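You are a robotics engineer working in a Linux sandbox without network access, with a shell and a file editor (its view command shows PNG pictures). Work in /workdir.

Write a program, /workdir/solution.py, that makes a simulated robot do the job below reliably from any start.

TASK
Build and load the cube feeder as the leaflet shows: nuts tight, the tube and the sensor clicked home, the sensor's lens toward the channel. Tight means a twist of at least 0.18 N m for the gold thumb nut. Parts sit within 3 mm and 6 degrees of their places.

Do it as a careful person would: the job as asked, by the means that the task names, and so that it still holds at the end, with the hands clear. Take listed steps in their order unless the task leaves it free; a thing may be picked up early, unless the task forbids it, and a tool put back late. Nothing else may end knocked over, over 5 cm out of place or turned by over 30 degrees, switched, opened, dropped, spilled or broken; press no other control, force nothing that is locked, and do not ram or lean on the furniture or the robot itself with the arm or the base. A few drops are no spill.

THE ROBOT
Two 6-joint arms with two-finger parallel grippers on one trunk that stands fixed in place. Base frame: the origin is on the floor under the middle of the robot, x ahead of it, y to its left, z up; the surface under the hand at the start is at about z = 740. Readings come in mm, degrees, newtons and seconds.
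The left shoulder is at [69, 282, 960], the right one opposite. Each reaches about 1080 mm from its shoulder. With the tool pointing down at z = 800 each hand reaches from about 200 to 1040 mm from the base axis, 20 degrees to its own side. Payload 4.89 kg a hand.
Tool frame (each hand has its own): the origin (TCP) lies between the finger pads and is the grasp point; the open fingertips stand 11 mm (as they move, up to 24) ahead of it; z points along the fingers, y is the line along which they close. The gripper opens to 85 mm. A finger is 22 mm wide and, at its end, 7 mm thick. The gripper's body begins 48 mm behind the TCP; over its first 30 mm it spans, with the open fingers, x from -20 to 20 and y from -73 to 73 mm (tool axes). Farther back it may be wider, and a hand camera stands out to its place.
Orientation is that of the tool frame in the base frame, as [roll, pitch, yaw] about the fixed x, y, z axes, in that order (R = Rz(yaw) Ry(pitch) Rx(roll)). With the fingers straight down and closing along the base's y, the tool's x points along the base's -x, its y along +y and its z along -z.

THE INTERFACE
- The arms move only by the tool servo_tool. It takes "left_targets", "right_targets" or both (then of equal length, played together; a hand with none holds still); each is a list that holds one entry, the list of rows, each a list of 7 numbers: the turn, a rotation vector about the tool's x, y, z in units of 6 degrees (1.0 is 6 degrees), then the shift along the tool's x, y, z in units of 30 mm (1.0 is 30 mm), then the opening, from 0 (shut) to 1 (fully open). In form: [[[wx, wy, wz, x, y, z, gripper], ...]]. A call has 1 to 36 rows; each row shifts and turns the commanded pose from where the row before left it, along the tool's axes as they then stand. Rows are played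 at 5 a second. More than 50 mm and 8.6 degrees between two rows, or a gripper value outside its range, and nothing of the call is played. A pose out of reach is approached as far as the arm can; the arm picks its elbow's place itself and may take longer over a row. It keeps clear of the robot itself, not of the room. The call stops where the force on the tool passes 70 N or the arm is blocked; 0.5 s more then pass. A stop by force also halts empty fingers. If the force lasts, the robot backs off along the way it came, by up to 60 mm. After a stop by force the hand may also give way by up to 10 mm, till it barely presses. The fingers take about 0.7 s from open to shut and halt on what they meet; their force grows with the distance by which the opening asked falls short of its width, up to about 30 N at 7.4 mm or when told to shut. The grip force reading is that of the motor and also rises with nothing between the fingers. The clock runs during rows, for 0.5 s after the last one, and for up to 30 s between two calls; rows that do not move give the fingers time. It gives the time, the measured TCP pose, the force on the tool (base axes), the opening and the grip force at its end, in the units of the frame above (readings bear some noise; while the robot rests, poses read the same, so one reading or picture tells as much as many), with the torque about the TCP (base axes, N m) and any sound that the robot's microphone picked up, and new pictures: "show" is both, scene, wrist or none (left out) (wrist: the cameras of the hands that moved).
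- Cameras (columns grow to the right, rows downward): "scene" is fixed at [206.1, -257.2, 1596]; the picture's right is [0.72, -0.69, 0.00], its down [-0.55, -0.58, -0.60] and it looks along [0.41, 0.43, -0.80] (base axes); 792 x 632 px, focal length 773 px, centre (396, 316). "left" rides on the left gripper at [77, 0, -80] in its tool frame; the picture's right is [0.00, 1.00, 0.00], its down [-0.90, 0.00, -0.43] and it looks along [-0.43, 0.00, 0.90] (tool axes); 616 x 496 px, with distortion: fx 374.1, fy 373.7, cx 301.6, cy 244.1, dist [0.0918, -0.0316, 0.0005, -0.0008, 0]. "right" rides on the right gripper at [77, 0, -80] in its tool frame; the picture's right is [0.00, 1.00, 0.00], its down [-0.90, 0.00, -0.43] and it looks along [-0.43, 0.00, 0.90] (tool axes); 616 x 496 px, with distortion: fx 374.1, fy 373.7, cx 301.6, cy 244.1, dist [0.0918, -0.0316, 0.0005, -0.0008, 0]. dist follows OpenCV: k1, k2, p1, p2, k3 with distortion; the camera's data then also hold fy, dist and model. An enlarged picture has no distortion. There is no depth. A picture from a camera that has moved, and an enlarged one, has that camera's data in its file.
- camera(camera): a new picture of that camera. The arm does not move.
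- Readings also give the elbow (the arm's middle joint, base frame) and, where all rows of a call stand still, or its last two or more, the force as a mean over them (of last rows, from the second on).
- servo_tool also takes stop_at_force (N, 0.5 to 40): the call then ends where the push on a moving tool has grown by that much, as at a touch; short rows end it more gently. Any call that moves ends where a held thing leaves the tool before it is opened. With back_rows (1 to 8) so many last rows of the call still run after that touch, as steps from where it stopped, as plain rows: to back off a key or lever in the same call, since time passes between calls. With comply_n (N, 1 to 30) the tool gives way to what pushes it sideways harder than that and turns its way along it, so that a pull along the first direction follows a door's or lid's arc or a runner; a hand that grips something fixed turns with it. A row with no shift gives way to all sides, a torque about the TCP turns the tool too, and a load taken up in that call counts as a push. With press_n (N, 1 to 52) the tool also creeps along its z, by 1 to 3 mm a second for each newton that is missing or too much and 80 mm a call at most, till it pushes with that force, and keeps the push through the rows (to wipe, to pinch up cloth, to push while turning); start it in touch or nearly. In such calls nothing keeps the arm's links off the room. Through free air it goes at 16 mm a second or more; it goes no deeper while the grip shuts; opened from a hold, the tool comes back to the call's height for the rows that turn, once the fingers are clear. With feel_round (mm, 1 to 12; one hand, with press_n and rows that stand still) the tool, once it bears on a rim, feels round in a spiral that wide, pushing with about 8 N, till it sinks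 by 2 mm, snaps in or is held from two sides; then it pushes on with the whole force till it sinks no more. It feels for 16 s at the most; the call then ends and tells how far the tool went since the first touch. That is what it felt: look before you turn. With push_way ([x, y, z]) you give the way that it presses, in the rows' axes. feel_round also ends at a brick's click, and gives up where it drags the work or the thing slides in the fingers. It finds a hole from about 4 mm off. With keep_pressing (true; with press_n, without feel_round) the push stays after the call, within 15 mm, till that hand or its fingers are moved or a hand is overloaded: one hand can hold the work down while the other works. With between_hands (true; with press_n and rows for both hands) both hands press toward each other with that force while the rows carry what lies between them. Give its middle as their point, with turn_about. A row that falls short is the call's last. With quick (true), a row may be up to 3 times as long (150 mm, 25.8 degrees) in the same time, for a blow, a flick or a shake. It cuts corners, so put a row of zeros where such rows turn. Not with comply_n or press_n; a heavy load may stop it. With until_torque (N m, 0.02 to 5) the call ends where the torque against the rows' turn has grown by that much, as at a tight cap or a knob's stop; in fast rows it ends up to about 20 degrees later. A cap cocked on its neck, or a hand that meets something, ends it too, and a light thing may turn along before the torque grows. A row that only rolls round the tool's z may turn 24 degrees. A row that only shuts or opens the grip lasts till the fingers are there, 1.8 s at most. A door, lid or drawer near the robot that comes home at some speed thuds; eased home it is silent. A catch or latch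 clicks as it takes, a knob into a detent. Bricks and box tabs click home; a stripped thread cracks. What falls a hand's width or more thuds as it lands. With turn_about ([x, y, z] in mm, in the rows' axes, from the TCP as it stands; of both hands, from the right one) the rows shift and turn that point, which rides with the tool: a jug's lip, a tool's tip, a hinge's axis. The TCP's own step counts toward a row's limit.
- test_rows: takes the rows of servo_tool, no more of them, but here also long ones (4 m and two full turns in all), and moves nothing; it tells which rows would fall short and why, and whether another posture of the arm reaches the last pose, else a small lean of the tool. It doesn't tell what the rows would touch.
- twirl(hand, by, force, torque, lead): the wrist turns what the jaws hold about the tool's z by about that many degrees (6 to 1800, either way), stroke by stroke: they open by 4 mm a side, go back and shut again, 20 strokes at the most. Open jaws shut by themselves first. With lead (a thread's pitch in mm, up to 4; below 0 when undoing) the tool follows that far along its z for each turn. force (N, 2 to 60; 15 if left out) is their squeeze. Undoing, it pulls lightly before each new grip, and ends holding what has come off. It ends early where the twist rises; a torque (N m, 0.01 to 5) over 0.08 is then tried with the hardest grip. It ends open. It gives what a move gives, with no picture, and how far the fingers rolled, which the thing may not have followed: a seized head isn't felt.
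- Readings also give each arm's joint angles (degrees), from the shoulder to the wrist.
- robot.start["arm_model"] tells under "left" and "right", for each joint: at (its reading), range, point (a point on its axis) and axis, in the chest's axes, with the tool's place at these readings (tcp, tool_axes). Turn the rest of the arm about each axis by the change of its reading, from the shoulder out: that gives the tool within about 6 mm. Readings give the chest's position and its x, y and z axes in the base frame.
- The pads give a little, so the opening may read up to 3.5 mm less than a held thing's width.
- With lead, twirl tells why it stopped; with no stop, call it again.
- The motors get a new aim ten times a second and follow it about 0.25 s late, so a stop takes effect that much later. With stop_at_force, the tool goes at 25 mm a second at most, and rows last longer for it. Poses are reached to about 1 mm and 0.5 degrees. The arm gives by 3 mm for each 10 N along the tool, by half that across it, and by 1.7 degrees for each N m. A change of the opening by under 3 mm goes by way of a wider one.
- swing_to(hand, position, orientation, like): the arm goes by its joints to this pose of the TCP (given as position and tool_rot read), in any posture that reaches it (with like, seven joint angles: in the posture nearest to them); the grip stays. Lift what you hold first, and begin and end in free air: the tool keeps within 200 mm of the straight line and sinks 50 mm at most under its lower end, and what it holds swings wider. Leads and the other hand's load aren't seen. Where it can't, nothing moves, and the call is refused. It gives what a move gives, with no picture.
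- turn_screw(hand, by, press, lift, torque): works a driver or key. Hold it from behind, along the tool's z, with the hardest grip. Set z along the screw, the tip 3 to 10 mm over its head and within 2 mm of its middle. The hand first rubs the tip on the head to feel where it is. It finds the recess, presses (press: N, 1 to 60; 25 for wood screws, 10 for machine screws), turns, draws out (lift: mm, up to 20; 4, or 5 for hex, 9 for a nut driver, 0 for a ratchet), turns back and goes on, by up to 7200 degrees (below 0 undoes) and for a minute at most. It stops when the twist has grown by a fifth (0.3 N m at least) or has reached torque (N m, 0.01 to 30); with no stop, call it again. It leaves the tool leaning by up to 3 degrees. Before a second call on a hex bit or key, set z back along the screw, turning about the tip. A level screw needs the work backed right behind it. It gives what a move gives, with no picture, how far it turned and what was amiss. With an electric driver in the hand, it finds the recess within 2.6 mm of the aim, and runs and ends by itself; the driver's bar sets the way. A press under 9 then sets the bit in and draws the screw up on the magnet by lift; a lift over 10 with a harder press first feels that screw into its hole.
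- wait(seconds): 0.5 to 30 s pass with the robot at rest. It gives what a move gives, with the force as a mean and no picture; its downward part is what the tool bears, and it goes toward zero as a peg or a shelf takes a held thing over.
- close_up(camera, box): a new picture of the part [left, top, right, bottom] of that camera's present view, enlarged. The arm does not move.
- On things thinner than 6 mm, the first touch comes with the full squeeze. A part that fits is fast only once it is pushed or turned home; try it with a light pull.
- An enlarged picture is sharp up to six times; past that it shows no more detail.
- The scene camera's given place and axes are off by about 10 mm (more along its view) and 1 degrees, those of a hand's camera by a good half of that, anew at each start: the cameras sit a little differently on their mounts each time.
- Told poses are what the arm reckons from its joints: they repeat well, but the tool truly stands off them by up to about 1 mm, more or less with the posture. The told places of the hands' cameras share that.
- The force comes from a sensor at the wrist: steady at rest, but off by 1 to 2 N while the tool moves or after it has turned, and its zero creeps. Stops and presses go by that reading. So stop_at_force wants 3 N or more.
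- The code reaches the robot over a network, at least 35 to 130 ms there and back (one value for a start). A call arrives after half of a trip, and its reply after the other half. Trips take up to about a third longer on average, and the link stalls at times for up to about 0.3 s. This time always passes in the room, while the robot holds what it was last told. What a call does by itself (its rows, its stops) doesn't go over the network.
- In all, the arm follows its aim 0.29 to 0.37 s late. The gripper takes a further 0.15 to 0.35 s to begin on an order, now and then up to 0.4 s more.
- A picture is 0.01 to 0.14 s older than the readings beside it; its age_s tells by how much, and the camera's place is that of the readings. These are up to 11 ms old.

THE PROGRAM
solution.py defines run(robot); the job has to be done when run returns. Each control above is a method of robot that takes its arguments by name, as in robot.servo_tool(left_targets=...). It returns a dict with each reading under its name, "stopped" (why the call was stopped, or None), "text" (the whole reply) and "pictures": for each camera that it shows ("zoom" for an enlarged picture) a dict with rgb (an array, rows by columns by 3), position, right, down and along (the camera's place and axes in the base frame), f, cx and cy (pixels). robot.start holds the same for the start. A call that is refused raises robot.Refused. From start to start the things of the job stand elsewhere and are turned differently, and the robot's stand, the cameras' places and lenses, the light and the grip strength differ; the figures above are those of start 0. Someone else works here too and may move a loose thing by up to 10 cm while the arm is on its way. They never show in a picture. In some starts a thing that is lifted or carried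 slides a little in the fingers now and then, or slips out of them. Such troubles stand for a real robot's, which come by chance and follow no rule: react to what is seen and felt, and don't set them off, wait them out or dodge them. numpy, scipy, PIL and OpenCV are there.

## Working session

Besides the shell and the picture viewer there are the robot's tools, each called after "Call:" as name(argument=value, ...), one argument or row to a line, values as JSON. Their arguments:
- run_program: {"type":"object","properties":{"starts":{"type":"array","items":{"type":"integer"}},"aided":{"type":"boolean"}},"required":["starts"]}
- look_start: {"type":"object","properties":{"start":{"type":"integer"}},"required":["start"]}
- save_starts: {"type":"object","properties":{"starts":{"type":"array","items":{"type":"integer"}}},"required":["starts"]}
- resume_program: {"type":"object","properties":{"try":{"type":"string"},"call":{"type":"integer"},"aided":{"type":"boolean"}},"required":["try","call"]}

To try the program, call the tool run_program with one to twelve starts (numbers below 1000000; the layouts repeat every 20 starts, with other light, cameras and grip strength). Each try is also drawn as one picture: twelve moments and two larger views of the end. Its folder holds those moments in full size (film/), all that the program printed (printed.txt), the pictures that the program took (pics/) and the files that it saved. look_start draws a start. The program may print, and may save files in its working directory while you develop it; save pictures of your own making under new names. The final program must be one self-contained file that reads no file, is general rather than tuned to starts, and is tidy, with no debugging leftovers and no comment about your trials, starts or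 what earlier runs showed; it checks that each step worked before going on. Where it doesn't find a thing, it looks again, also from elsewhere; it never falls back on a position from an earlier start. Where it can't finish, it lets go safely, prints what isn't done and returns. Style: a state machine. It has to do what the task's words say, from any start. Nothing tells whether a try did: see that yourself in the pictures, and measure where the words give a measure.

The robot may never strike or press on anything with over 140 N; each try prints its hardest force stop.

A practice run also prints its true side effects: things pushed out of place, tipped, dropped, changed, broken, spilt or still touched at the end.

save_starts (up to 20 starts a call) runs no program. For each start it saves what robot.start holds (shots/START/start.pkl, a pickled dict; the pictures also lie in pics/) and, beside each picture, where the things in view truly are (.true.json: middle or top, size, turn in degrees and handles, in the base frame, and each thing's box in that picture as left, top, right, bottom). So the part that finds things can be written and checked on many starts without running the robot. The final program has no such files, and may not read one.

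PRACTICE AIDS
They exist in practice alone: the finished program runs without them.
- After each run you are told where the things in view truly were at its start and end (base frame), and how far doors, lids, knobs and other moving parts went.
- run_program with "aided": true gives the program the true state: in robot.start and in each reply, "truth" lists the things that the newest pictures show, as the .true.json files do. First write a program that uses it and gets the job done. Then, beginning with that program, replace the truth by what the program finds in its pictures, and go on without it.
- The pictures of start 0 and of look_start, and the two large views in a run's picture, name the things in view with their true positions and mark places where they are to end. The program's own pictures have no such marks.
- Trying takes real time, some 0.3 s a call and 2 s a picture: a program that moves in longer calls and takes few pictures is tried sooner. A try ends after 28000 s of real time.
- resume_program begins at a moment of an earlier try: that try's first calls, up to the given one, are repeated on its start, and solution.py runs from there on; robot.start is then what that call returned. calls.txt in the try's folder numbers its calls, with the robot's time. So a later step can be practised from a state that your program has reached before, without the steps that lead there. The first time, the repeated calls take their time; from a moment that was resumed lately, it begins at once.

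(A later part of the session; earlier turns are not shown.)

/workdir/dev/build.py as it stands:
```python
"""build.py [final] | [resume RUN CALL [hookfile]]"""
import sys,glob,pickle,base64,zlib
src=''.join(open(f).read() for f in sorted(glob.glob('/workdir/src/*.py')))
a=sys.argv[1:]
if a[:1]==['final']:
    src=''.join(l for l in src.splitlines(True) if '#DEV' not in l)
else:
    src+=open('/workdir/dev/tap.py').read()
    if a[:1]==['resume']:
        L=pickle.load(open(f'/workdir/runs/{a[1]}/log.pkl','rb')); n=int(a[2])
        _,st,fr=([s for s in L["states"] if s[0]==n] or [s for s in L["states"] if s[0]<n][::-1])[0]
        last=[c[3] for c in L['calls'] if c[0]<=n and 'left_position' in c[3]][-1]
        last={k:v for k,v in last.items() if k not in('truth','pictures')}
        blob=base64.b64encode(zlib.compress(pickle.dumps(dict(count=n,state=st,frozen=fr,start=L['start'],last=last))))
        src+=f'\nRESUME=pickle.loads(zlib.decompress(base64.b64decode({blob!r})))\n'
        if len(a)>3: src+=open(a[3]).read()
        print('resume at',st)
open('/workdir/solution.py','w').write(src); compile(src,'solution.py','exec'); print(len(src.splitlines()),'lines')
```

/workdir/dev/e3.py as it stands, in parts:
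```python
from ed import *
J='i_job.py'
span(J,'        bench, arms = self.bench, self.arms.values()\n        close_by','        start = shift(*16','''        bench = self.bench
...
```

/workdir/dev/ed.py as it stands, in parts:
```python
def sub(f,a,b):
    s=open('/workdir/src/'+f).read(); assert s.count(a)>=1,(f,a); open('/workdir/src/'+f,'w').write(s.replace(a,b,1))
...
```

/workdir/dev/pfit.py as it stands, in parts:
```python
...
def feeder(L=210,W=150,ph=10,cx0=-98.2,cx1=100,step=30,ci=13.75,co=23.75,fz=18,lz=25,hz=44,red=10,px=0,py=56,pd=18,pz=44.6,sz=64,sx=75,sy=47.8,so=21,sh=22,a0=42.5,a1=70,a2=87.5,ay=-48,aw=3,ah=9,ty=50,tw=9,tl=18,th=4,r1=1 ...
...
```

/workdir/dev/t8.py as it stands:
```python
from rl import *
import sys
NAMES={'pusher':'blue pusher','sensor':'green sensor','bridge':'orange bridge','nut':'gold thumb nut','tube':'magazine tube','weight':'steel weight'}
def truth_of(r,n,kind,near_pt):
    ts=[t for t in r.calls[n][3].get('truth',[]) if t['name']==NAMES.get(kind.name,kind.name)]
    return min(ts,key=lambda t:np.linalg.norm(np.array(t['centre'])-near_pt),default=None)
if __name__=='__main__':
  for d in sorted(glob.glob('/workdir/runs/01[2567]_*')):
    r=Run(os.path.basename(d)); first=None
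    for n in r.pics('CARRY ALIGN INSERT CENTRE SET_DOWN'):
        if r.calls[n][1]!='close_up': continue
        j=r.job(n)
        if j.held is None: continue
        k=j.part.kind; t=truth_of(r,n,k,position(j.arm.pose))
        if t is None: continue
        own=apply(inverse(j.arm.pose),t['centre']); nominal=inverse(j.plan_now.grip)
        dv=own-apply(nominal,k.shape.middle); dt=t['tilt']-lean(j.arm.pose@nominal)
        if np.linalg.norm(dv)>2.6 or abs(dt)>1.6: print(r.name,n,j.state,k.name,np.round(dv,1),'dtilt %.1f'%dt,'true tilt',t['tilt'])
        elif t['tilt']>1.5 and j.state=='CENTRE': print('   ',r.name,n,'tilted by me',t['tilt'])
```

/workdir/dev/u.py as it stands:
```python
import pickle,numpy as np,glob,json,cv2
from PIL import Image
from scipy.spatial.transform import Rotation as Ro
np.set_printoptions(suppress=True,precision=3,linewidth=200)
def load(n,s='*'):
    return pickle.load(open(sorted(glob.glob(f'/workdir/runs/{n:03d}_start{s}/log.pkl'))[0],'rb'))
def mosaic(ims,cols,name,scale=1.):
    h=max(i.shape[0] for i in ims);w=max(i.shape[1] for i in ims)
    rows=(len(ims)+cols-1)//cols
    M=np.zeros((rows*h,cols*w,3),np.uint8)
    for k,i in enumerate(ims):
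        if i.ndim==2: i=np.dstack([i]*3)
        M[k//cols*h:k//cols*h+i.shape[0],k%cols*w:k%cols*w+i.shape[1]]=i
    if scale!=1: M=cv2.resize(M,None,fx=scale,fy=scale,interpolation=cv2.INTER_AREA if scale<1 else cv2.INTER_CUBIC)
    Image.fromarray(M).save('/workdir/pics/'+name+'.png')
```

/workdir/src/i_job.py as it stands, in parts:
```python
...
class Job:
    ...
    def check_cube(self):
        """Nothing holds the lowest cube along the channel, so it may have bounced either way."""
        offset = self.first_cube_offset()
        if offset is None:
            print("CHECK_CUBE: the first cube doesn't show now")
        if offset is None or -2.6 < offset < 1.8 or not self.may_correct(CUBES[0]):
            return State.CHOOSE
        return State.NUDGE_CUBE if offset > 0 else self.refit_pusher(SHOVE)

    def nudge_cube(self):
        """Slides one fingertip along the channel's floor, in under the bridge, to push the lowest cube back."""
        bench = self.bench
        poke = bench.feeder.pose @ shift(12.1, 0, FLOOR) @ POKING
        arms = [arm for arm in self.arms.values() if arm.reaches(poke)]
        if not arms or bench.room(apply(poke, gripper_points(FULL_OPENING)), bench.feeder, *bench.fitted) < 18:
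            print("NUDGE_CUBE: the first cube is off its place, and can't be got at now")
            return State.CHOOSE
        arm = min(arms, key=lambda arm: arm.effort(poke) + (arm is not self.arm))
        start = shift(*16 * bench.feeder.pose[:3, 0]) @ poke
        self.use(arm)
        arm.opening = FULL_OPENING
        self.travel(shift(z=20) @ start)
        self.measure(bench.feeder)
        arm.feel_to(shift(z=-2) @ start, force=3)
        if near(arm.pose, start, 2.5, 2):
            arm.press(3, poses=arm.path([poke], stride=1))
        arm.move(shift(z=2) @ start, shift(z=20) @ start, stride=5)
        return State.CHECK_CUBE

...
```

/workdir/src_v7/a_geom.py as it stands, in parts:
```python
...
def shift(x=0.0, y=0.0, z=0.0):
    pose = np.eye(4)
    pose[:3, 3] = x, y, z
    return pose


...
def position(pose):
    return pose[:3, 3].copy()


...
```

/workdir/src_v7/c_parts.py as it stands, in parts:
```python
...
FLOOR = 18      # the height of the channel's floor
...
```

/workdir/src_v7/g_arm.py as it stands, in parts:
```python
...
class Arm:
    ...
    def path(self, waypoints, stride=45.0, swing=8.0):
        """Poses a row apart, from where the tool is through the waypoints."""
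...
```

Call:
run_program(
  starts=[131,132,133,134,135,136,137,138,139,140,141,142],
)

```text
start 131: the program ran to its end; ended at 977 s after 352 calls; force stops 0; side effects: none; picture: runs/040_start131/film.png
truly, at the start (base frame, mm): blue pusher middle [525.0, 295.0, 765.0], turned -23.0 degrees; orange bridge middle [723.0, 331.0, 751.0], turned -41.0 degrees; purple cube middle [477.0, 72.0, 752.0], turned 48.0 degrees; white cube middle [549.0, 32.0, 752.0], turned 156.0 degrees; pink cube middle [688.0, -270.0, 752.0], turned -68.0 degrees; steel weight middle [763.0, 0.0, 762.0], turned 45.0 degrees; gold thumb nut middle [716.0, -135.0, 747.0], turned -15.0 degrees; gold thumb nut middle [762.0, 150.0, 747.0], turned 171.0 degrees; magazine tube middle [520.0, -229.0, 771.0], turned 14.0 degrees; green sensor middle [523.0, 135.0, 762.0], turned -11.0 degrees; sensor stand middle [615.0, 405.0, 748.0], turned -90.0 degrees; feeder leaflet middle [924.0, 60.0, 873.0], turned -90.0 degrees; scrap tray middle [665.0, 600.0, 751.0], turned -93.0 degrees
truly, at the end (base frame, mm): blue pusher middle [645.0, 110.0, 783.0], turned -90.0 degrees; orange bridge middle [645.0, 60.0, 796.0], turned -90.0 degrees; purple cube middle [645.0, 60.0, 770.0], turned 92.0 degrees; white cube middle [645.0, 61.0, 795.0], turned 90.0 degrees; pink cube middle [644.0, 61.0, 820.0], turned -89.0 degrees; steel weight middle [645.0, 61.0, 855.0], turned 90.0 degrees; gold thumb nut middle [701.0, 60.0, 800.0], turned -1.0 degrees; gold thumb nut middle [589.0, 60.0, 800.0], turned 119.0 degrees; magazine tube middle [645.0, 60.0, 824.0], turned 0.0 degrees; sensor stand middle [615.0, 405.0, 748.0], turned -90.0 degrees; scrap tray middle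 [665.0, 600.0, 751.0], turned -93.0 degrees; black thumb nut middle [525.0, 745.0, 747.0], turned 90.0 degrees
done: pusher in the channel
done: sensor clicked into its socket
done: bridge on the studs
done: first nut tight
done: second nut tight
done: tube clicked into the bridge
done: purple cube in the tube
NUDGE_CUBE: the first cube is off its place, and can't be got at now
done: white cube in the tube
done: pink cube in the tube
done: weight on the cubes

start 132: the program ran to its end; ended at 885 s after 332 calls; force stops 0; side effects: none; picture: runs/040_start132/film.png
truly, at the start (base frame, mm): blue pusher middle [510.0, 319.0, 765.0], turned 131.0 degrees; orange bridge middle [524.0, 176.0, 751.0], turned 50.0 degrees; purple cube middle [818.0, 35.0, 752.0], turned -49.0 degrees; white cube middle [582.0, -241.0, 752.0], turned 35.0 degrees; pink cube middle [597.0, -161.0, 752.0], turned 144.0 degrees; steel weight middle [553.0, -9.0, 762.0], turned 169.0 degrees; gold thumb nut middle [738.0, -251.0, 747.0], turned 77.0 degrees; gold thumb nut middle [658.0, -142.0, 747.0], turned 32.0 degrees; magazine tube middle [739.0, -363.0, 771.0], turned -88.0 degrees; green sensor middle [623.0, 260.0, 762.0], turned -169.0 degrees; sensor stand middle [665.0, 355.0, 748.0], turned -90.0 degrees; feeder leaflet middle [967.0, -11.0, 873.0], turned -94.0 degrees
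truly, at the end (base frame, mm): blue pusher middle [695.0, 60.0, 783.0], turned -90.0 degrees; orange bridge middle [695.0, 10.0, 796.0], turned 90.0 degrees; purple cube middle [695.0, 12.0, 770.0], turned -89.0 degrees; white cube middle [696.0, 10.0, 795.0], turned 0.0 degrees; pink cube middle [695.0, 10.0, 820.0], turned -179.0 degrees; steel weight middle [695.0, 11.0, 855.0], turned 180.0 degrees; gold thumb nut middle [751.0, 10.0, 800.0], turned 91.0 degrees; gold thumb nut middle [639.0, 10.0, 800.0], turned 73.0 degrees; magazine tube middle [695.0, 10.0, 824.0], turned -90.0 degrees; green sensor middle [743.0, -65.0, 772.0], turned -90.0 degrees; sensor stand middle [665.0, 355.0, 748.0], turned -90.0 degrees; black thumb nut middle [575.0, 695.0, 747.0], turned 90.0 degrees; scrap tray middle [715.0, 550.0, 751.0], turned -93.0 degrees
done: pusher in the channel
done: sensor clicked into its socket
done: bridge on the studs
done: first nut tight
done: second nut tight
done: tube clicked into the bridge
done: purple cube in the tube
done: white cube in the tube
done: pink cube in the tube
done: weight on the cubes

start 133: the program ran to its end; ended at 1040 s after 376 calls; force stops 0; side effects: none; picture: runs/040_start133/film.png
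truly, at the start (base frame, mm): blue pusher middle [527.0, 433.0, 765.0], turned -121.0 degrees; orange bridge middle [824.0, 451.0, 751.0], turned -177.0 degrees; purple cube middle [627.0, 114.0, 752.0], turned -142.0 degrees; white cube middle [595.0, 212.0, 752.0], turned -168.0 degrees; pink cube middle [526.0, 83.0, 752.0], turned 53.0 degrees; steel weight middle [636.0, -109.0, 762.0], turned 13.0 degrees; gold thumb nut middle [752.0, -281.0, 747.0], turned -44.0 degrees; gold thumb nut middle [793.0, -69.0, 747.0], turned -124.0 degrees; magazine tube middle [733.0, -223.0, 771.0], turned -68.0 degrees; green sensor middle [634.0, 494.0, 762.0], turned -120.0 degrees; sensor stand middle [715.0, 505.0, 748.0], turned -90.0 degrees
truly, at the end (base frame, mm): blue pusher middle [745.0, 210.0, 783.0], turned -90.0 degrees; orange bridge middle [745.0, 160.0, 796.0], turned 90.0 degrees; purple cube middle [744.0, 161.0, 770.0], turned 180.0 degrees; white cube middle [745.0, 161.0, 795.0], turned -180.0 degrees; pink cube middle [746.0, 159.0, 820.0], turned 90.0 degrees; steel weight middle [746.0, 159.0, 855.0], turned 0.0 degrees; gold thumb nut middle [801.0, 160.0, 800.0], turned 61.0 degrees; gold thumb nut middle [689.0, 160.0, 800.0], turned -148.0 degrees; magazine tube middle [745.0, 160.0, 824.0], turned -90.0 degrees; green sensor middle [793.0, 85.0, 772.0], turned -90.0 degrees; sensor stand middle [715.0, 505.0, 748.0], turned -90.0 degrees
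CARRY: the fingers are empty
done: pusher in the channel
done: sensor clicked into its socket
done: bridge on the studs
done: first nut tight
done: second nut tight
done: tube clicked into the bridge
done: purple cube in the tube
done: white cube in the tube
done: pink cube in the tube
done: weight on the cubes

start 134: the program ran to its end; ended at 1029 s after 386 calls; force stops 0; side effects: none; picture: runs/040_start134/film.png
truly, at the start (base frame, mm): blue pusher middle [658.0, 233.0, 765.0], turned -117.0 degrees; orange bridge middle [450.0, 153.0, 751.0], turned -162.0 degrees; purple cube middle [708.0, -273.0, 752.0], turned 125.0 degrees; white cube middle [788.0, -311.0, 752.0], turned 121.0 degrees; pink cube middle [596.0, -333.0, 752.0], turned 57.0 degrees; steel weight middle [506.0, -24.0, 762.0], turned 25.0 degrees; gold thumb nut middle [564.0, -181.0, 747.0], turned 51.0 degrees; gold thumb nut middle [666.0, -181.0, 747.0], turned 12.0 degrees; magazine tube middle [519.0, -110.0, 771.0], turned 126.0 degrees; green sensor middle [598.0, 166.0, 762.0], turned 97.0 degrees; feeder leaflet middle [908.0, 1.0, 873.0], turned -93.0 degrees; sensor stand middle [615.0, 355.0, 748.0], turned -90.0 degrees
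truly, at the end (base frame, mm): blue pusher middle [645.0, 60.0, 783.0], turned -90.0 degrees; orange bridge middle [645.0, 10.0, 796.0], turned -90.0 degrees; purple cube middle [646.0, 8.0, 770.0], turned 91.0 degrees; white cube middle [644.0, 11.0, 795.0], turned 90.0 degrees; pink cube middle [645.0, 9.0, 820.0], turned 89.0 degrees; steel weight middle [646.0, 11.0, 855.0], turned 0.0 degrees; gold thumb nut middle [589.0, 10.0, 800.0], turned 15.0 degrees; gold thumb nut middle [701.0, 10.0, 800.0], turned 14.0 degrees; magazine tube middle [645.0, 10.0, 824.0], turned -180.0 degrees; green sensor middle [693.0, -65.0, 772.0], turned -90.0 degrees; sensor stand middle [615.0, 355.0, 748.0], turned -90.0 degrees; scrap tray middle [665.0, 550.0, 751.0], turned -93.0 degrees; black thumb nut middle [525.0, 695.0, 747.0], turned 90.0 degrees
CARRY: the fingers are empty
CARRY: the fingers are empty
done: pusher in the channel
done: sensor clicked into its socket
done: bridge on the studs
done: first nut tight
done: second nut tight
done: tube clicked into the bridge
done: purple cube in the tube
done: white cube in the tube
done: pink cube in the tube
done: weight on the cubes

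start 135: the program ran to its end; ended at 1003 s after 356 calls; force stops 0; side effects: none; picture: runs/040_start135/film.png
truly, at the start (base frame, mm): blue pusher middle [504.0, 129.0, 765.0], turned -158.0 degrees; orange bridge middle [820.0, 312.0, 751.0], turned -171.0 degrees; purple cube middle [717.0, -181.0, 752.0], turned -39.0 degrees; white cube middle [593.0, 100.0, 752.0], turned -26.0 degrees; pink cube middle [855.0, 58.0, 752.0], turned -159.0 degrees; steel weight middle [901.0, -279.0, 762.0], turned 179.0 degrees; gold thumb nut middle [873.0, -59.0, 747.0], turned -169.0 degrees; gold thumb nut middle [611.0, -24.0, 747.0], turned 161.0 degrees; magazine tube middle [589.0, -89.0, 771.0], turned 72.0 degrees; green sensor middle [550.0, 257.0, 762.0], turned 100.0 degrees; sensor stand middle [715.0, 455.0, 748.0], turned -90.0 degrees
truly, at the end (base frame, mm): blue pusher middle [745.0, 160.0, 783.0], turned -90.0 degrees; orange bridge middle [745.0, 110.0, 796.0], turned 90.0 degrees; purple cube middle [746.0, 108.0, 770.0], turned -1.0 degrees; white cube middle [744.0, 109.0, 795.0], turned 0.0 degrees; pink cube middle [746.0, 110.0, 820.0], turned 178.0 degrees; steel weight middle [746.0, 111.0, 855.0], turned -180.0 degrees; gold thumb nut middle [801.0, 110.0, 800.0], turned -136.0 degrees; gold thumb nut middle [689.0, 110.0, 800.0], turned 113.0 degrees; magazine tube middle [745.0, 110.0, 824.0], turned 90.0 degrees; green sensor middle [793.0, 35.0, 772.0], turned -90.0 degrees; sensor stand middle [715.0, 455.0, 748.0], turned -90.0 degrees
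done: pusher in the channel
done: sensor clicked into its socket
done: bridge on the studs
done: first nut tight
done: second nut tight
done: tube clicked into the bridge
done: purple cube in the tube
done: white cube in the tube
done: pink cube in the tube
done: weight on the cubes

start 136: the program ran to its end; ended at 1144 s after 442 calls; force stops 0; side effects: none; picture: runs/040_start136/film.png
truly, at the start (base frame, mm): blue pusher middle [593.0, 144.0, 765.0], turned -91.0 degrees; orange bridge middle [836.0, 376.0, 751.0], turned 81.0 degrees; purple cube middle [719.0, -84.0, 752.0], turned -119.0 degrees; white cube middle [508.0, -28.0, 752.0], turned -126.0 degrees; pink cube middle [633.0, -24.0, 752.0], turned -52.0 degrees; steel weight middle [862.0, -11.0, 762.0], turned 141.0 degrees; gold thumb nut middle [869.0, 188.0, 747.0], turned 112.0 degrees; gold thumb nut middle [880.0, 54.0, 747.0], turned -40.0 degrees; magazine tube middle [593.0, 46.0, 771.0], turned 73.0 degrees; green sensor middle [662.0, 254.0, 762.0], turned 59.0 degrees; sensor stand middle [715.0, 455.0, 748.0], turned -90.0 degrees
truly, at the end (base frame, mm): blue pusher middle [745.0, 160.0, 783.0], turned -90.0 degrees; orange bridge middle [744.0, 110.0, 796.0], turned 90.0 degrees; purple cube middle [744.0, 108.0, 770.0], turned -91.0 degrees; white cube middle [745.0, 109.0, 795.0], turned -89.0 degrees; pink cube middle [744.0, 111.0, 820.0], turned 0.0 degrees; steel weight middle [745.0, 109.0, 855.0], turned 90.0 degrees; gold thumb nut middle [689.0, 110.0, 800.0], turned 52.0 degrees; gold thumb nut middle [801.0, 110.0, 800.0], turned -97.0 degrees; magazine tube middle [744.0, 110.0, 824.0], turned 91.0 degrees; green sensor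 middle [793.0, 35.0, 772.0], turned -90.0 degrees; sensor stand middle [715.0, 455.0, 748.0], turned -90.0 degrees
done: pusher in the channel
CARRY: the fingers are empty
done: sensor clicked into its socket
CARRY: the fingers are empty
done: bridge on the studs
done: first nut tight
done: second nut tight
done: tube clicked into the bridge
done: purple cube in the tube
done: white cube in the tube
done: pink cube in the tube
CARRY: the fingers are empty
done: weight on the cubes

start 137: the program ran to its end; ended at 912 s after 334 calls; force stops 0; side effects: none; picture: runs/040_start137/film.png
truly, at the start (base frame, mm): blue pusher middle [592.0, 271.0, 765.0], turned -147.0 degrees; orange bridge middle [836.0, 367.0, 751.0], turned 33.0 degrees; purple cube middle [744.0, -329.0, 752.0], turned 171.0 degrees; white cube middle [474.0, 78.0, 752.0], turned -108.0 degrees; pink cube middle [646.0, -166.0, 752.0], turned 153.0 degrees; steel weight middle [565.0, -159.0, 762.0], turned -144.0 degrees; gold thumb nut middle [505.0, -183.0, 747.0], turned 118.0 degrees; gold thumb nut middle [680.0, -244.0, 747.0], turned -102.0 degrees; magazine tube middle [612.0, -101.0, 771.0], turned 135.0 degrees; green sensor middle [666.0, 242.0, 762.0], turned 133.0 degrees; sensor stand middle [615.0, 405.0, 748.0], turned -90.0 degrees
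truly, at the end (base frame, mm): orange bridge middle [644.0, 60.0, 796.0], turned 90.0 degrees; purple cube middle [645.0, 60.0, 770.0], turned 179.0 degrees; white cube middle [644.0, 61.0, 795.0], turned -90.0 degrees; pink cube middle [644.0, 60.0, 820.0], turned 179.0 degrees; steel weight middle [645.0, 61.0, 855.0], turned -89.0 degrees; gold thumb nut middle [589.0, 60.0, 800.0], turned 110.0 degrees; gold thumb nut middle [701.0, 60.0, 800.0], turned -97.0 degrees; magazine tube middle [644.0, 60.0, 824.0], turned -180.0 degrees; green sensor middle [693.0, -15.0, 772.0], turned -90.0 degrees; sensor stand middle [615.0, 405.0, 748.0], turned -90.0 degrees; scrap tray middle [665.0, 600.0, 751.0], turned -93.0 degrees; black thumb nut middle [525.0, 745.0, 747.0], turned 90.0 degrees
done: pusher in the channel
done: sensor clicked into its socket
done: bridge on the studs
done: first nut tight
done: second nut tight
done: tube clicked into the bridge
done: purple cube in the tube
done: white cube in the tube
done: pink cube in the tube
done: weight on the cubes

start 138: the program ran to its end; ended at 911 s after 337 calls; force stops 0; side effects: none; picture: runs/040_start138/film.png
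truly, at the start (base frame, mm): blue pusher middle [538.0, 264.0, 765.0], turned 56.0 degrees; orange bridge middle [721.0, 299.0, 751.0], turned 112.0 degrees; purple cube middle [555.0, 35.0, 752.0], turned -82.0 degrees; white cube middle [507.0, -130.0, 752.0], turned -95.0 degrees; pink cube middle [530.0, -201.0, 752.0], turned 49.0 degrees; steel weight middle [652.0, -105.0, 762.0], turned -153.0 degrees; gold thumb nut middle [598.0, -238.0, 747.0], turned 53.0 degrees; gold thumb nut middle [747.0, -142.0, 747.0], turned 140.0 degrees; magazine tube middle [791.0, -237.0, 771.0], turned 15.0 degrees; green sensor middle [781.0, 401.0, 762.0], turned 165.0 degrees; feeder leaflet middle [918.0, 111.0, 873.0], turned -90.0 degrees; sensor stand middle [615.0, 405.0, 748.0], turned -90.0 degrees
truly, at the end (base frame, mm): blue pusher middle [645.0, 110.0, 783.0], turned -90.0 degrees; orange bridge middle [645.0, 60.0, 796.0], turned 90.0 degrees; purple cube middle [644.0, 61.0, 770.0], turned -91.0 degrees; white cube middle [645.0, 61.0, 795.0], turned -90.0 degrees; pink cube middle [645.0, 59.0, 820.0], turned 91.0 degrees; steel weight middle [646.0, 60.0, 855.0], turned 179.0 degrees; gold thumb nut middle [701.0, 60.0, 800.0], turned 57.0 degrees; gold thumb nut middle [589.0, 60.0, 800.0], turned 144.0 degrees; magazine tube middle [645.0, 60.0, 824.0], turned 0.0 degrees; green sensor middle [693.0, -15.0, 772.0], turned -90.0 degrees; sensor stand middle [615.0, 405.0, 748.0], turned -90.0 degrees; scrap tray middle [665.0, 600.0, 751.0], turned -93.0 degrees; black thumb nut middle [525.0, 745.0, 747.0], turned 90.0 degrees
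done: pusher in the channel
done: sensor clicked into its socket
done: bridge on the studs
done: first nut tight
done: second nut tight
done: tube clicked into the bridge
done: purple cube in the tube
done: white cube in the tube
done: pink cube in the tube
done: weight on the cubes

start 139: the program ran to its end; ended at 1209 s after 448 calls; force stops 0; side effects: none; picture: runs/040_start139/film.png
truly, at the start (base frame, mm): blue pusher middle [502.0, 305.0, 765.0], turned 151.0 degrees; orange bridge middle [879.0, 303.0, 751.0], turned 95.0 degrees; purple cube middle [540.0, 60.0, 752.0], turned -84.0 degrees; white cube middle [652.0, -234.0, 752.0], turned 67.0 degrees; pink cube middle [645.0, -52.0, 752.0], turned -104.0 degrees; steel weight middle [751.0, -17.0, 762.0], turned -52.0 degrees; gold thumb nut middle [760.0, 98.0, 747.0], turned -155.0 degrees; gold thumb nut middle [746.0, -302.0, 747.0], turned 17.0 degrees; magazine tube middle [506.0, -189.0, 771.0], turned -89.0 degrees; green sensor middle [519.0, 232.0, 762.0], turned -23.0 degrees; sensor stand middle [615.0, 455.0, 748.0], turned -90.0 degrees; feeder leaflet middle [891.0, -29.0, 873.0], turned -91.0 degrees; scrap tray middle [665.0, 650.0, 751.0], turned -93.0 degrees
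truly, at the end (base frame, mm): blue pusher middle [645.0, 160.0, 783.0], turned -90.0 degrees; orange bridge middle [644.0, 110.0, 796.0], turned 90.0 degrees; purple cube middle [646.0, 111.0, 770.0], turned -90.0 degrees; white cube middle [645.0, 110.0, 795.0], turned 89.0 degrees; pink cube middle [644.0, 109.0, 820.0], turned -90.0 degrees; steel weight middle [645.0, 109.0, 855.0], turned 179.0 degrees; gold thumb nut middle [589.0, 110.0, 800.0], turned 173.0 degrees; gold thumb nut middle [701.0, 110.0, 800.0], turned 23.0 degrees; magazine tube middle [644.0, 110.0, 824.0], turned -90.0 degrees; green sensor middle [693.0, 35.0, 772.0], turned -89.0 degrees; sensor stand middle [615.0, 455.0, 748.0], turned -90.0 degrees; scrap tray middle [665.0, 650.0, 751.0], turned -93.0 degrees
done: pusher in the channel
done: sensor clicked into its socket
GRASP: the bridge is no longer where it was
APPROACH: there is no clear way
APPROACH: there is no clear way
APPROACH: there is no clear way
done: bridge on the studs
done: first nut tight
done: second nut tight
done: tube clicked into the bridge
done: purple cube in the tube
done: white cube in the tube
done: pink cube in the tube
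CARRY: the fingers are empty
done: weight on the cubes

start 140: the program ran to its end; ended at 942 s after 340 calls; force stops 0; side effects: none; picture: runs/040_start140/film.png
truly, at the start (base frame, mm): blue pusher middle [532.0, 277.0, 765.0], turned -168.0 degrees; orange bridge middle [774.0, 337.0, 751.0], turned 29.0 degrees; purple cube middle [716.0, -4.0, 752.0], turned -70.0 degrees; white cube middle [839.0, 123.0, 752.0], turned 33.0 degrees; pink cube middle [673.0, -59.0, 752.0], turned 73.0 degrees; steel weight middle [470.0, 130.0, 762.0], turned 9.0 degrees; gold thumb nut middle [807.0, 219.0, 747.0], turned -107.0 degrees; gold thumb nut middle [500.0, 17.0, 747.0], turned 39.0 degrees; magazine tube middle [638.0, -249.0, 771.0], turned 133.0 degrees; green sensor middle [679.0, 438.0, 762.0], turned -127.0 degrees; sensor stand middle [665.0, 505.0, 748.0], turned -90.0 degrees
truly, at the end (base frame, mm): blue pusher middle [695.0, 211.0, 783.0], turned -90.0 degrees; orange bridge middle [695.0, 160.0, 796.0], turned 90.0 degrees; purple cube middle [695.0, 159.0, 770.0], turned -92.0 degrees; white cube middle [694.0, 159.0, 795.0], turned 0.0 degrees; pink cube middle [696.0, 161.0, 820.0], turned 90.0 degrees; steel weight middle [695.0, 160.0, 855.0], turned 0.0 degrees; gold thumb nut middle [639.0, 160.0, 800.0], turned -140.0 degrees; gold thumb nut middle [751.0, 160.0, 800.0], turned 38.0 degrees; magazine tube middle [695.0, 160.0, 824.0], turned 90.0 degrees; green sensor middle [743.0, 85.0, 772.0], turned -90.0 degrees; sensor stand middle [665.0, 505.0, 748.0], turned -90.0 degrees
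done: pusher in the channel
done: sensor clicked into its socket
done: bridge on the studs
done: first nut tight
done: second nut tight
done: tube clicked into the bridge
done: purple cube in the tube
done: white cube in the tube
done: pink cube in the tube
done: weight on the cubes

start 141: the program ran to its end; ended at 1002 s after 377 calls; force stops 0; side effects: none; picture: runs/040_start141/film.png
truly, at the start (base frame, mm): blue pusher middle [531.0, 445.0, 765.0], turned -162.0 degrees; orange bridge middle [817.0, 447.0, 751.0], turned -1.0 degrees; purple cube middle [840.0, -289.0, 752.0], turned 151.0 degrees; white cube middle [709.0, -154.0, 752.0], turned -33.0 degrees; pink cube middle [645.0, -250.0, 752.0], turned 28.0 degrees; steel weight middle [739.0, -224.0, 762.0], turned 125.0 degrees; gold thumb nut middle [694.0, -55.0, 747.0], turned 118.0 degrees; gold thumb nut middle [540.0, -64.0, 747.0], turned -121.0 degrees; magazine tube middle [854.0, -140.0, 771.0], turned -139.0 degrees; green sensor middle [601.0, 55.0, 762.0], turned -16.0 degrees; sensor stand middle [715.0, 455.0, 748.0], turned -90.0 degrees
truly, at the end (base frame, mm): blue pusher middle [744.0, 160.0, 783.0], turned -90.0 degrees; orange bridge middle [744.0, 110.0, 796.0], turned -90.0 degrees; purple cube middle [745.0, 109.0, 770.0], turned -180.0 degrees; white cube middle [744.0, 110.0, 795.0], turned -2.0 degrees; pink cube middle [743.0, 109.0, 820.0], turned 0.0 degrees; steel weight middle [744.0, 111.0, 855.0], turned 180.0 degrees; gold thumb nut middle [689.0, 110.0, 800.0], turned 50.0 degrees; gold thumb nut middle [801.0, 110.0, 800.0], turned -121.0 degrees; magazine tube middle [744.0, 110.0, 824.0], turned -180.0 degrees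; sensor stand middle [715.0, 455.0, 748.0], turned -90.0 degrees
done: pusher in the channel
done: pusher in the channel
done: pusher in the channel
done: sensor clicked into its socket
done: bridge on the studs
done: first nut tight
done: second nut tight
done: tube clicked into the bridge
done: purple cube in the tube
done: white cube in the tube
done: pink cube in the tube
done: weight on the cubes

start 142: the program ran to its end; ended at 1043 s after 365 calls; force stops 0; side effects: none; picture: runs/040_start142/film.png
truly, at the start (base frame, mm): blue pusher middle [898.0, -26.0, 765.0], turned -93.0 degrees; orange bridge middle [699.0, 200.0, 751.0], turned -97.0 degrees; purple cube middle [662.0, -23.0, 752.0], turned 2.0 degrees; white cube middle [925.0, 121.0, 752.0], turned -154.0 degrees; pink cube middle [525.0, -196.0, 752.0], turned -120.0 degrees; steel weight middle [836.0, -158.0, 762.0], turned 53.0 degrees; gold thumb nut middle [911.0, -280.0, 747.0], turned 49.0 degrees; gold thumb nut middle [704.0, -283.0, 747.0], turned 81.0 degrees; magazine tube middle [770.0, -353.0, 771.0], turned 87.0 degrees; green sensor middle [971.0, 315.0, 762.0], turned 28.0 degrees; sensor stand middle [765.0, 355.0, 748.0], turned -90.0 degrees
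truly, at the end (base frame, mm): blue pusher middle [795.0, 61.0, 783.0], turned -90.0 degrees; orange bridge middle [795.0, 10.0, 796.0], turned -90.0 degrees; purple cube middle [795.0, 10.0, 770.0], turned 1.0 degrees; white cube middle [795.0, 10.0, 795.0], turned 177.0 degrees; pink cube middle [796.0, 11.0, 820.0], turned -91.0 degrees; steel weight middle [795.0, 10.0, 855.0], turned 91.0 degrees; gold thumb nut middle [851.0, 10.0, 800.0], turned 55.0 degrees; gold thumb nut middle [739.0, 10.0, 800.0], turned 61.0 degrees; magazine tube middle [795.0, 10.0, 824.0], turned 90.0 degrees; green sensor middle [843.0, -65.0, 772.0], turned -89.0 degrees; black thumb nut middle [675.0, 695.0, 747.0], turned 90.0 degrees; sensor stand middle [765.0, 355.0, 748.0], turned -90.0 degrees
done: pusher in the channel
done: sensor clicked into its socket
done: bridge on the studs
done: first nut tight
GRASP: the nut is no longer where it was
done: second nut tight
done: tube clicked into the bridge
done: purple cube in the tube
done: white cube in the tube
done: pink cube in the tube
done: weight on the cubes
```

```bash
cd /workdir/dev; python - <<'E'
from u import *
import os
ims=[]
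for s in (131,137,141):
    fs=sorted(glob.glob(f'/workdir/runs/040_start{s}/pics/*zoom.png'),key=lambda f:int(os.path.basename(f).split('_')[0]))
    print([os.path.basename(f) for f in fs[-4:]])
    ims+=[np.array(Image.open(f))[...,:3] for f in fs[-3:]]
mosaic(ims,3,'a',0.7)
E
cat > t56.py <<'E'
from t8 import *
R=pickle.load(open('/tmp/feet.pkl','rb'))
D=np.array([(r['foot'],r['t'][0],r['t'][1]) for r in R if r['t'] is not None and r['foot'] is not None and abs(r['t'][0])<9 and abs(r['t'][1])<4])
d=D[:,1]-D[:,0]; print(len(D),np.mean(d),np.std(d),np.percentile(d,[2,10,50,90,98]),np.std(D[:,2]),np.abs(D[:,2]).max())
E
python t56.py
```

```text
['380_zoom.png', '388_zoom.png', '391_zoom.png', '394_zoom.png']
['361_zoom.png', '369_zoom.png', '372_zoom.png', '376_zoom.png']
['405_zoom.png', '414_zoom.png', '417_zoom.png', '420_zoom.png']
163 0.18344903877006552 0.7023729836587931 [-1.158 -0.616  0.163  0.896  2.367] 0.7193048998570907 2.0230993601325054
```

View /workdir/pics/a.png

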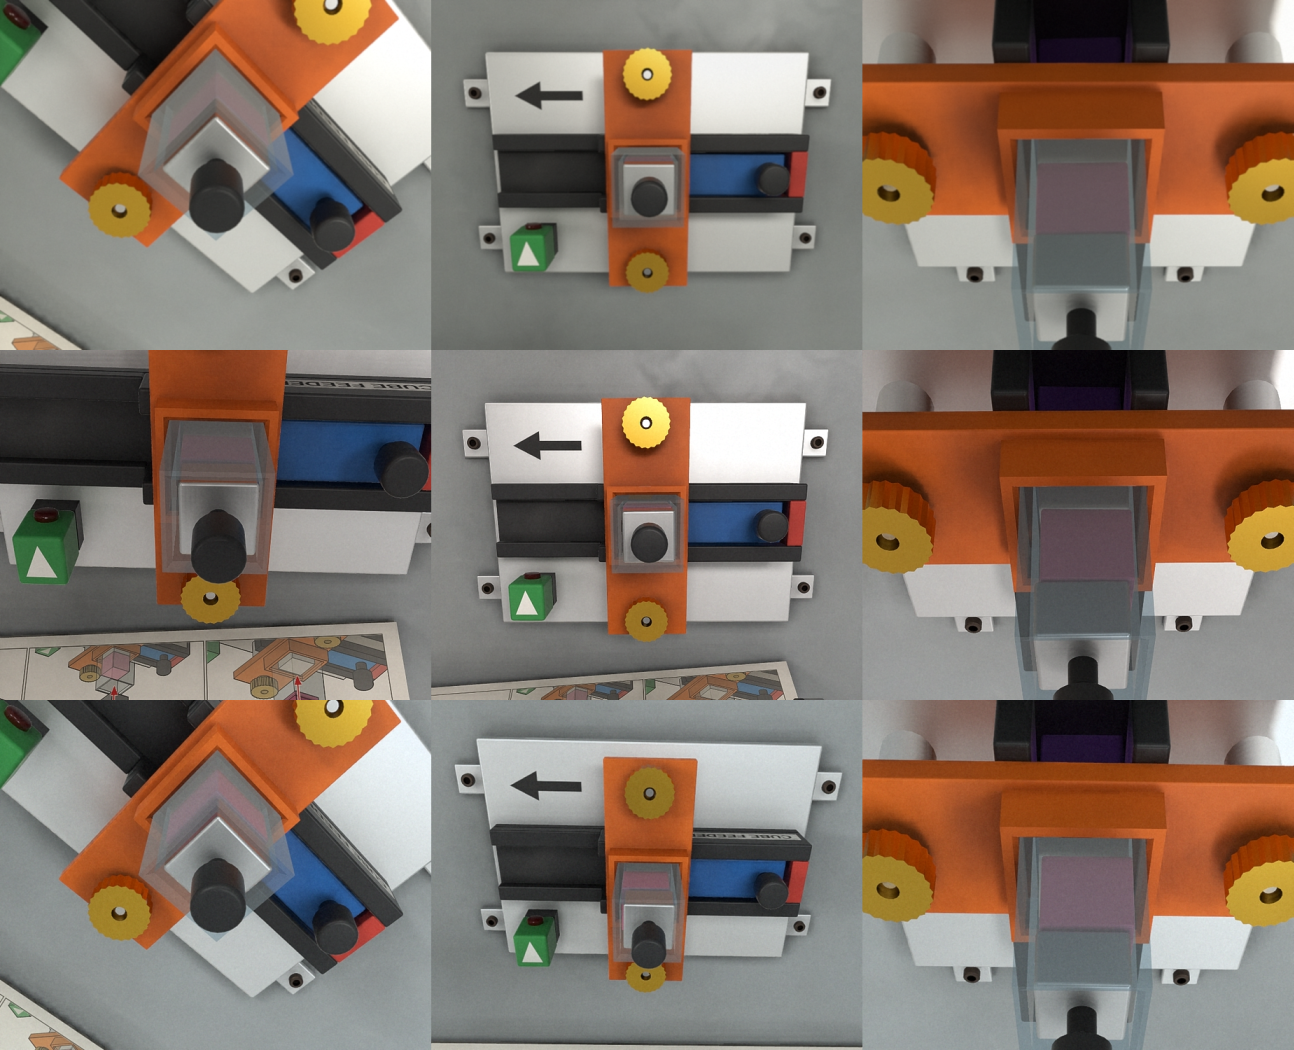

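```bash
cd /workdir/dev; cat >> t56.py <<'E'
for r in R:
    if r['t'] is not None and r['foot'] is not None and abs(r['t'][0])<9 and abs(r['t'][1])<4 and abs(r['t'][0]-r['foot'])>1.1:
        run=Run(r['name']); tr={t['name']:t['centre'] for m in (r['n']-1,r['n']) for t in run.calls[m][3]['truth']}
        print(r['name'],r['n'],round(r['foot'],1),np.round(r['t'],1),tr['purple cube'],tr.get('orange bridge'),np.round(position(run.job(r['n']).bench.feeder.pose),1))
E
python t56.py; cd ..; python dev/build.py
```

```text
163 0.18344903877006552 0.7023729836587931 [-1.158 -0.616  0.163  0.896  2.367] 0.7193048998570907 2.0230993601325054
024_start20 323 1.4 [ 4.3 -0.7 13.2] [695.0, 158.0, 770.0] [694.0, 160.0, 796.0] [696.2 159.7 737.9]
024_start20 329 1.6 [ 4.2 -0.7 13.3] [695.0, 158.0, 770.0] [694.0, 160.0, 796.0] [695.7 162.3 738.8]
024_start20 356 1.6 [ 4.3 -0.6 13.2] [695.0, 158.0, 770.0] [694.0, 160.0, 796.0] [695.7 162.2 738.7]
024_start20 389 1.6 [ 4.4 -0.8 13.1] [695.0, 158.0, 770.0] [694.0, 160.0, 796.0] [695.6 162.3 738.8]
024_start20 416 2.6 [ 4.1 -0.3 12.8] [695.0, 158.0, 770.0] [694.0, 160.0, 796.0] [695.8 162.4 738.9]
024_start33 286 2.6 [ 3.8  0.2 12.2] [745.0, 157.0, 770.0] [745.0, 160.0, 796.0] [744.4 160.5 739.5]
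025_start44 591 -1.2 [ 0.1  0.1 10.7] [746.0, 61.0, 770.0] [745.0, 60.0, 796.0] [744.8  59.6 740.8]
025_start44 597 -1.0 [ 0.2  0.2 10.5] [746.0, 61.0, 770.0] [745.0, 60.0, 796.0] [745.9  61.1 741.3]
025_start44 750 -1.0 [ 0.2 -0.7 10.5] [745.0, 61.0, 770.0] [745.0, 60.0, 796.0] [744.9  59.7 740.9]
025_start44 839 -0.2 [-1.3 -0.3 11.2] [745.0, 61.0, 770.0] [745.0, 60.0, 796.0] [745.7  61.2 741.5]
025_start45 714 -0.4 [-1.6 -1.1 11.4] [744.0, 110.0, 770.0] [744.0, 110.0, 796.0] [745.2 108.4 740.7]
025_start45 894 -0.6 [-1.8 -1.1 11.3] [744.0, 110.0, 770.0] [744.0, 110.0, 796.0] [745.1 108.5 740.7]
025_start46 579 -0.6 [ 0.6  0.1 11.6] [645.0, 60.0, 770.0] [645.0, 60.0, 796.0] [645.5  59.4 740.1]
028_start51 764 0.2 [-1.   0.9 13. ] [646.0, 60.0, 770.0] [645.0, 59.0, 796.0] [645.1  59.1 739.1]
028_start54 812 -5.4 [-6.6 -0.7 11.5] [645.0, 16.0, 770.0] [646.0, 9.0, 796.0] [645.7   8.8 740.3]
2252 lines
```

```bash
cd /workdir; sed -n 95,150p runs/040_start139/calls.txt | cut -c1-120; ls runs/040_start139
```

```text
95 171.0 s servo_tool
96 172.8 s servo_tool
97 175.7 s servo_tool
98 177.7 s servo_tool
99 179.5 s servo_tool
100 179.6 s camera
101 179.7 s close_up
102 185.0 s servo_tool
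103 185.1 s camera
104 185.2 s close_up
105 189.1 s servo_tool
106 189.2 s camera
107 189.3 s close_up
108 190.7 s servo_tool
109 193.2 s servo_tool
110 193.2 s close_up
111 195.2 s servo_tool
112 197.3 s servo_tool
113 197.4 s camera
114 197.5 s close_up
115 205.8 s servo_tool
116 208.9 s servo_tool
117 209.0 s camera
118 213.2 s servo_tool
119 213.2 s close_up
120 217.7 s servo_tool
121 217.8 s camera
122 218.1 s close_up
123 224.1 s servo_tool
124 227.2 s servo_tool
125 227.3 s camera
126 231.4 s servo_tool
127 231.5 s close_up
128 235.6 s servo_tool
129 235.7 s close_up
130 269.3 s servo_tool
131 269.4 s camera
132 269.6 s close_up
133 275.8 s servo_tool
134 280.8 s servo_tool
135 284.7 s servo_tool
136 286.5 s servo_tool
137 290.4 s servo_tool
138 292.2 s servo_tool
139 295.7 s servo_tool
140 295.8 s camera
141 299.9 s servo_tool
142 300.0 s close_up
143 304.1 s servo_tool
144 304.2 s close_up
145 337.8 s servo_tool
146 337.9 s camera
147 338.2 s close_up
148 343.8 s servo_tool
149 346.9 s servo_tool
150 347.0 s camera
calls.txt
film
film.png
pics
printed.txt
solution.py
```

```bash
cd /workdir/dev; python - <<'E'
from ed import *
sub('i_job.py','shift(12.1, 0, FLOOR)','shift(11.7, 0, FLOOR)')
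sub('i_job.py','-2.6 < offset < 1.8','-2.5 < offset < 1.5')
E
cd ..; python dev/build.py
```

```text
2252 lines
```

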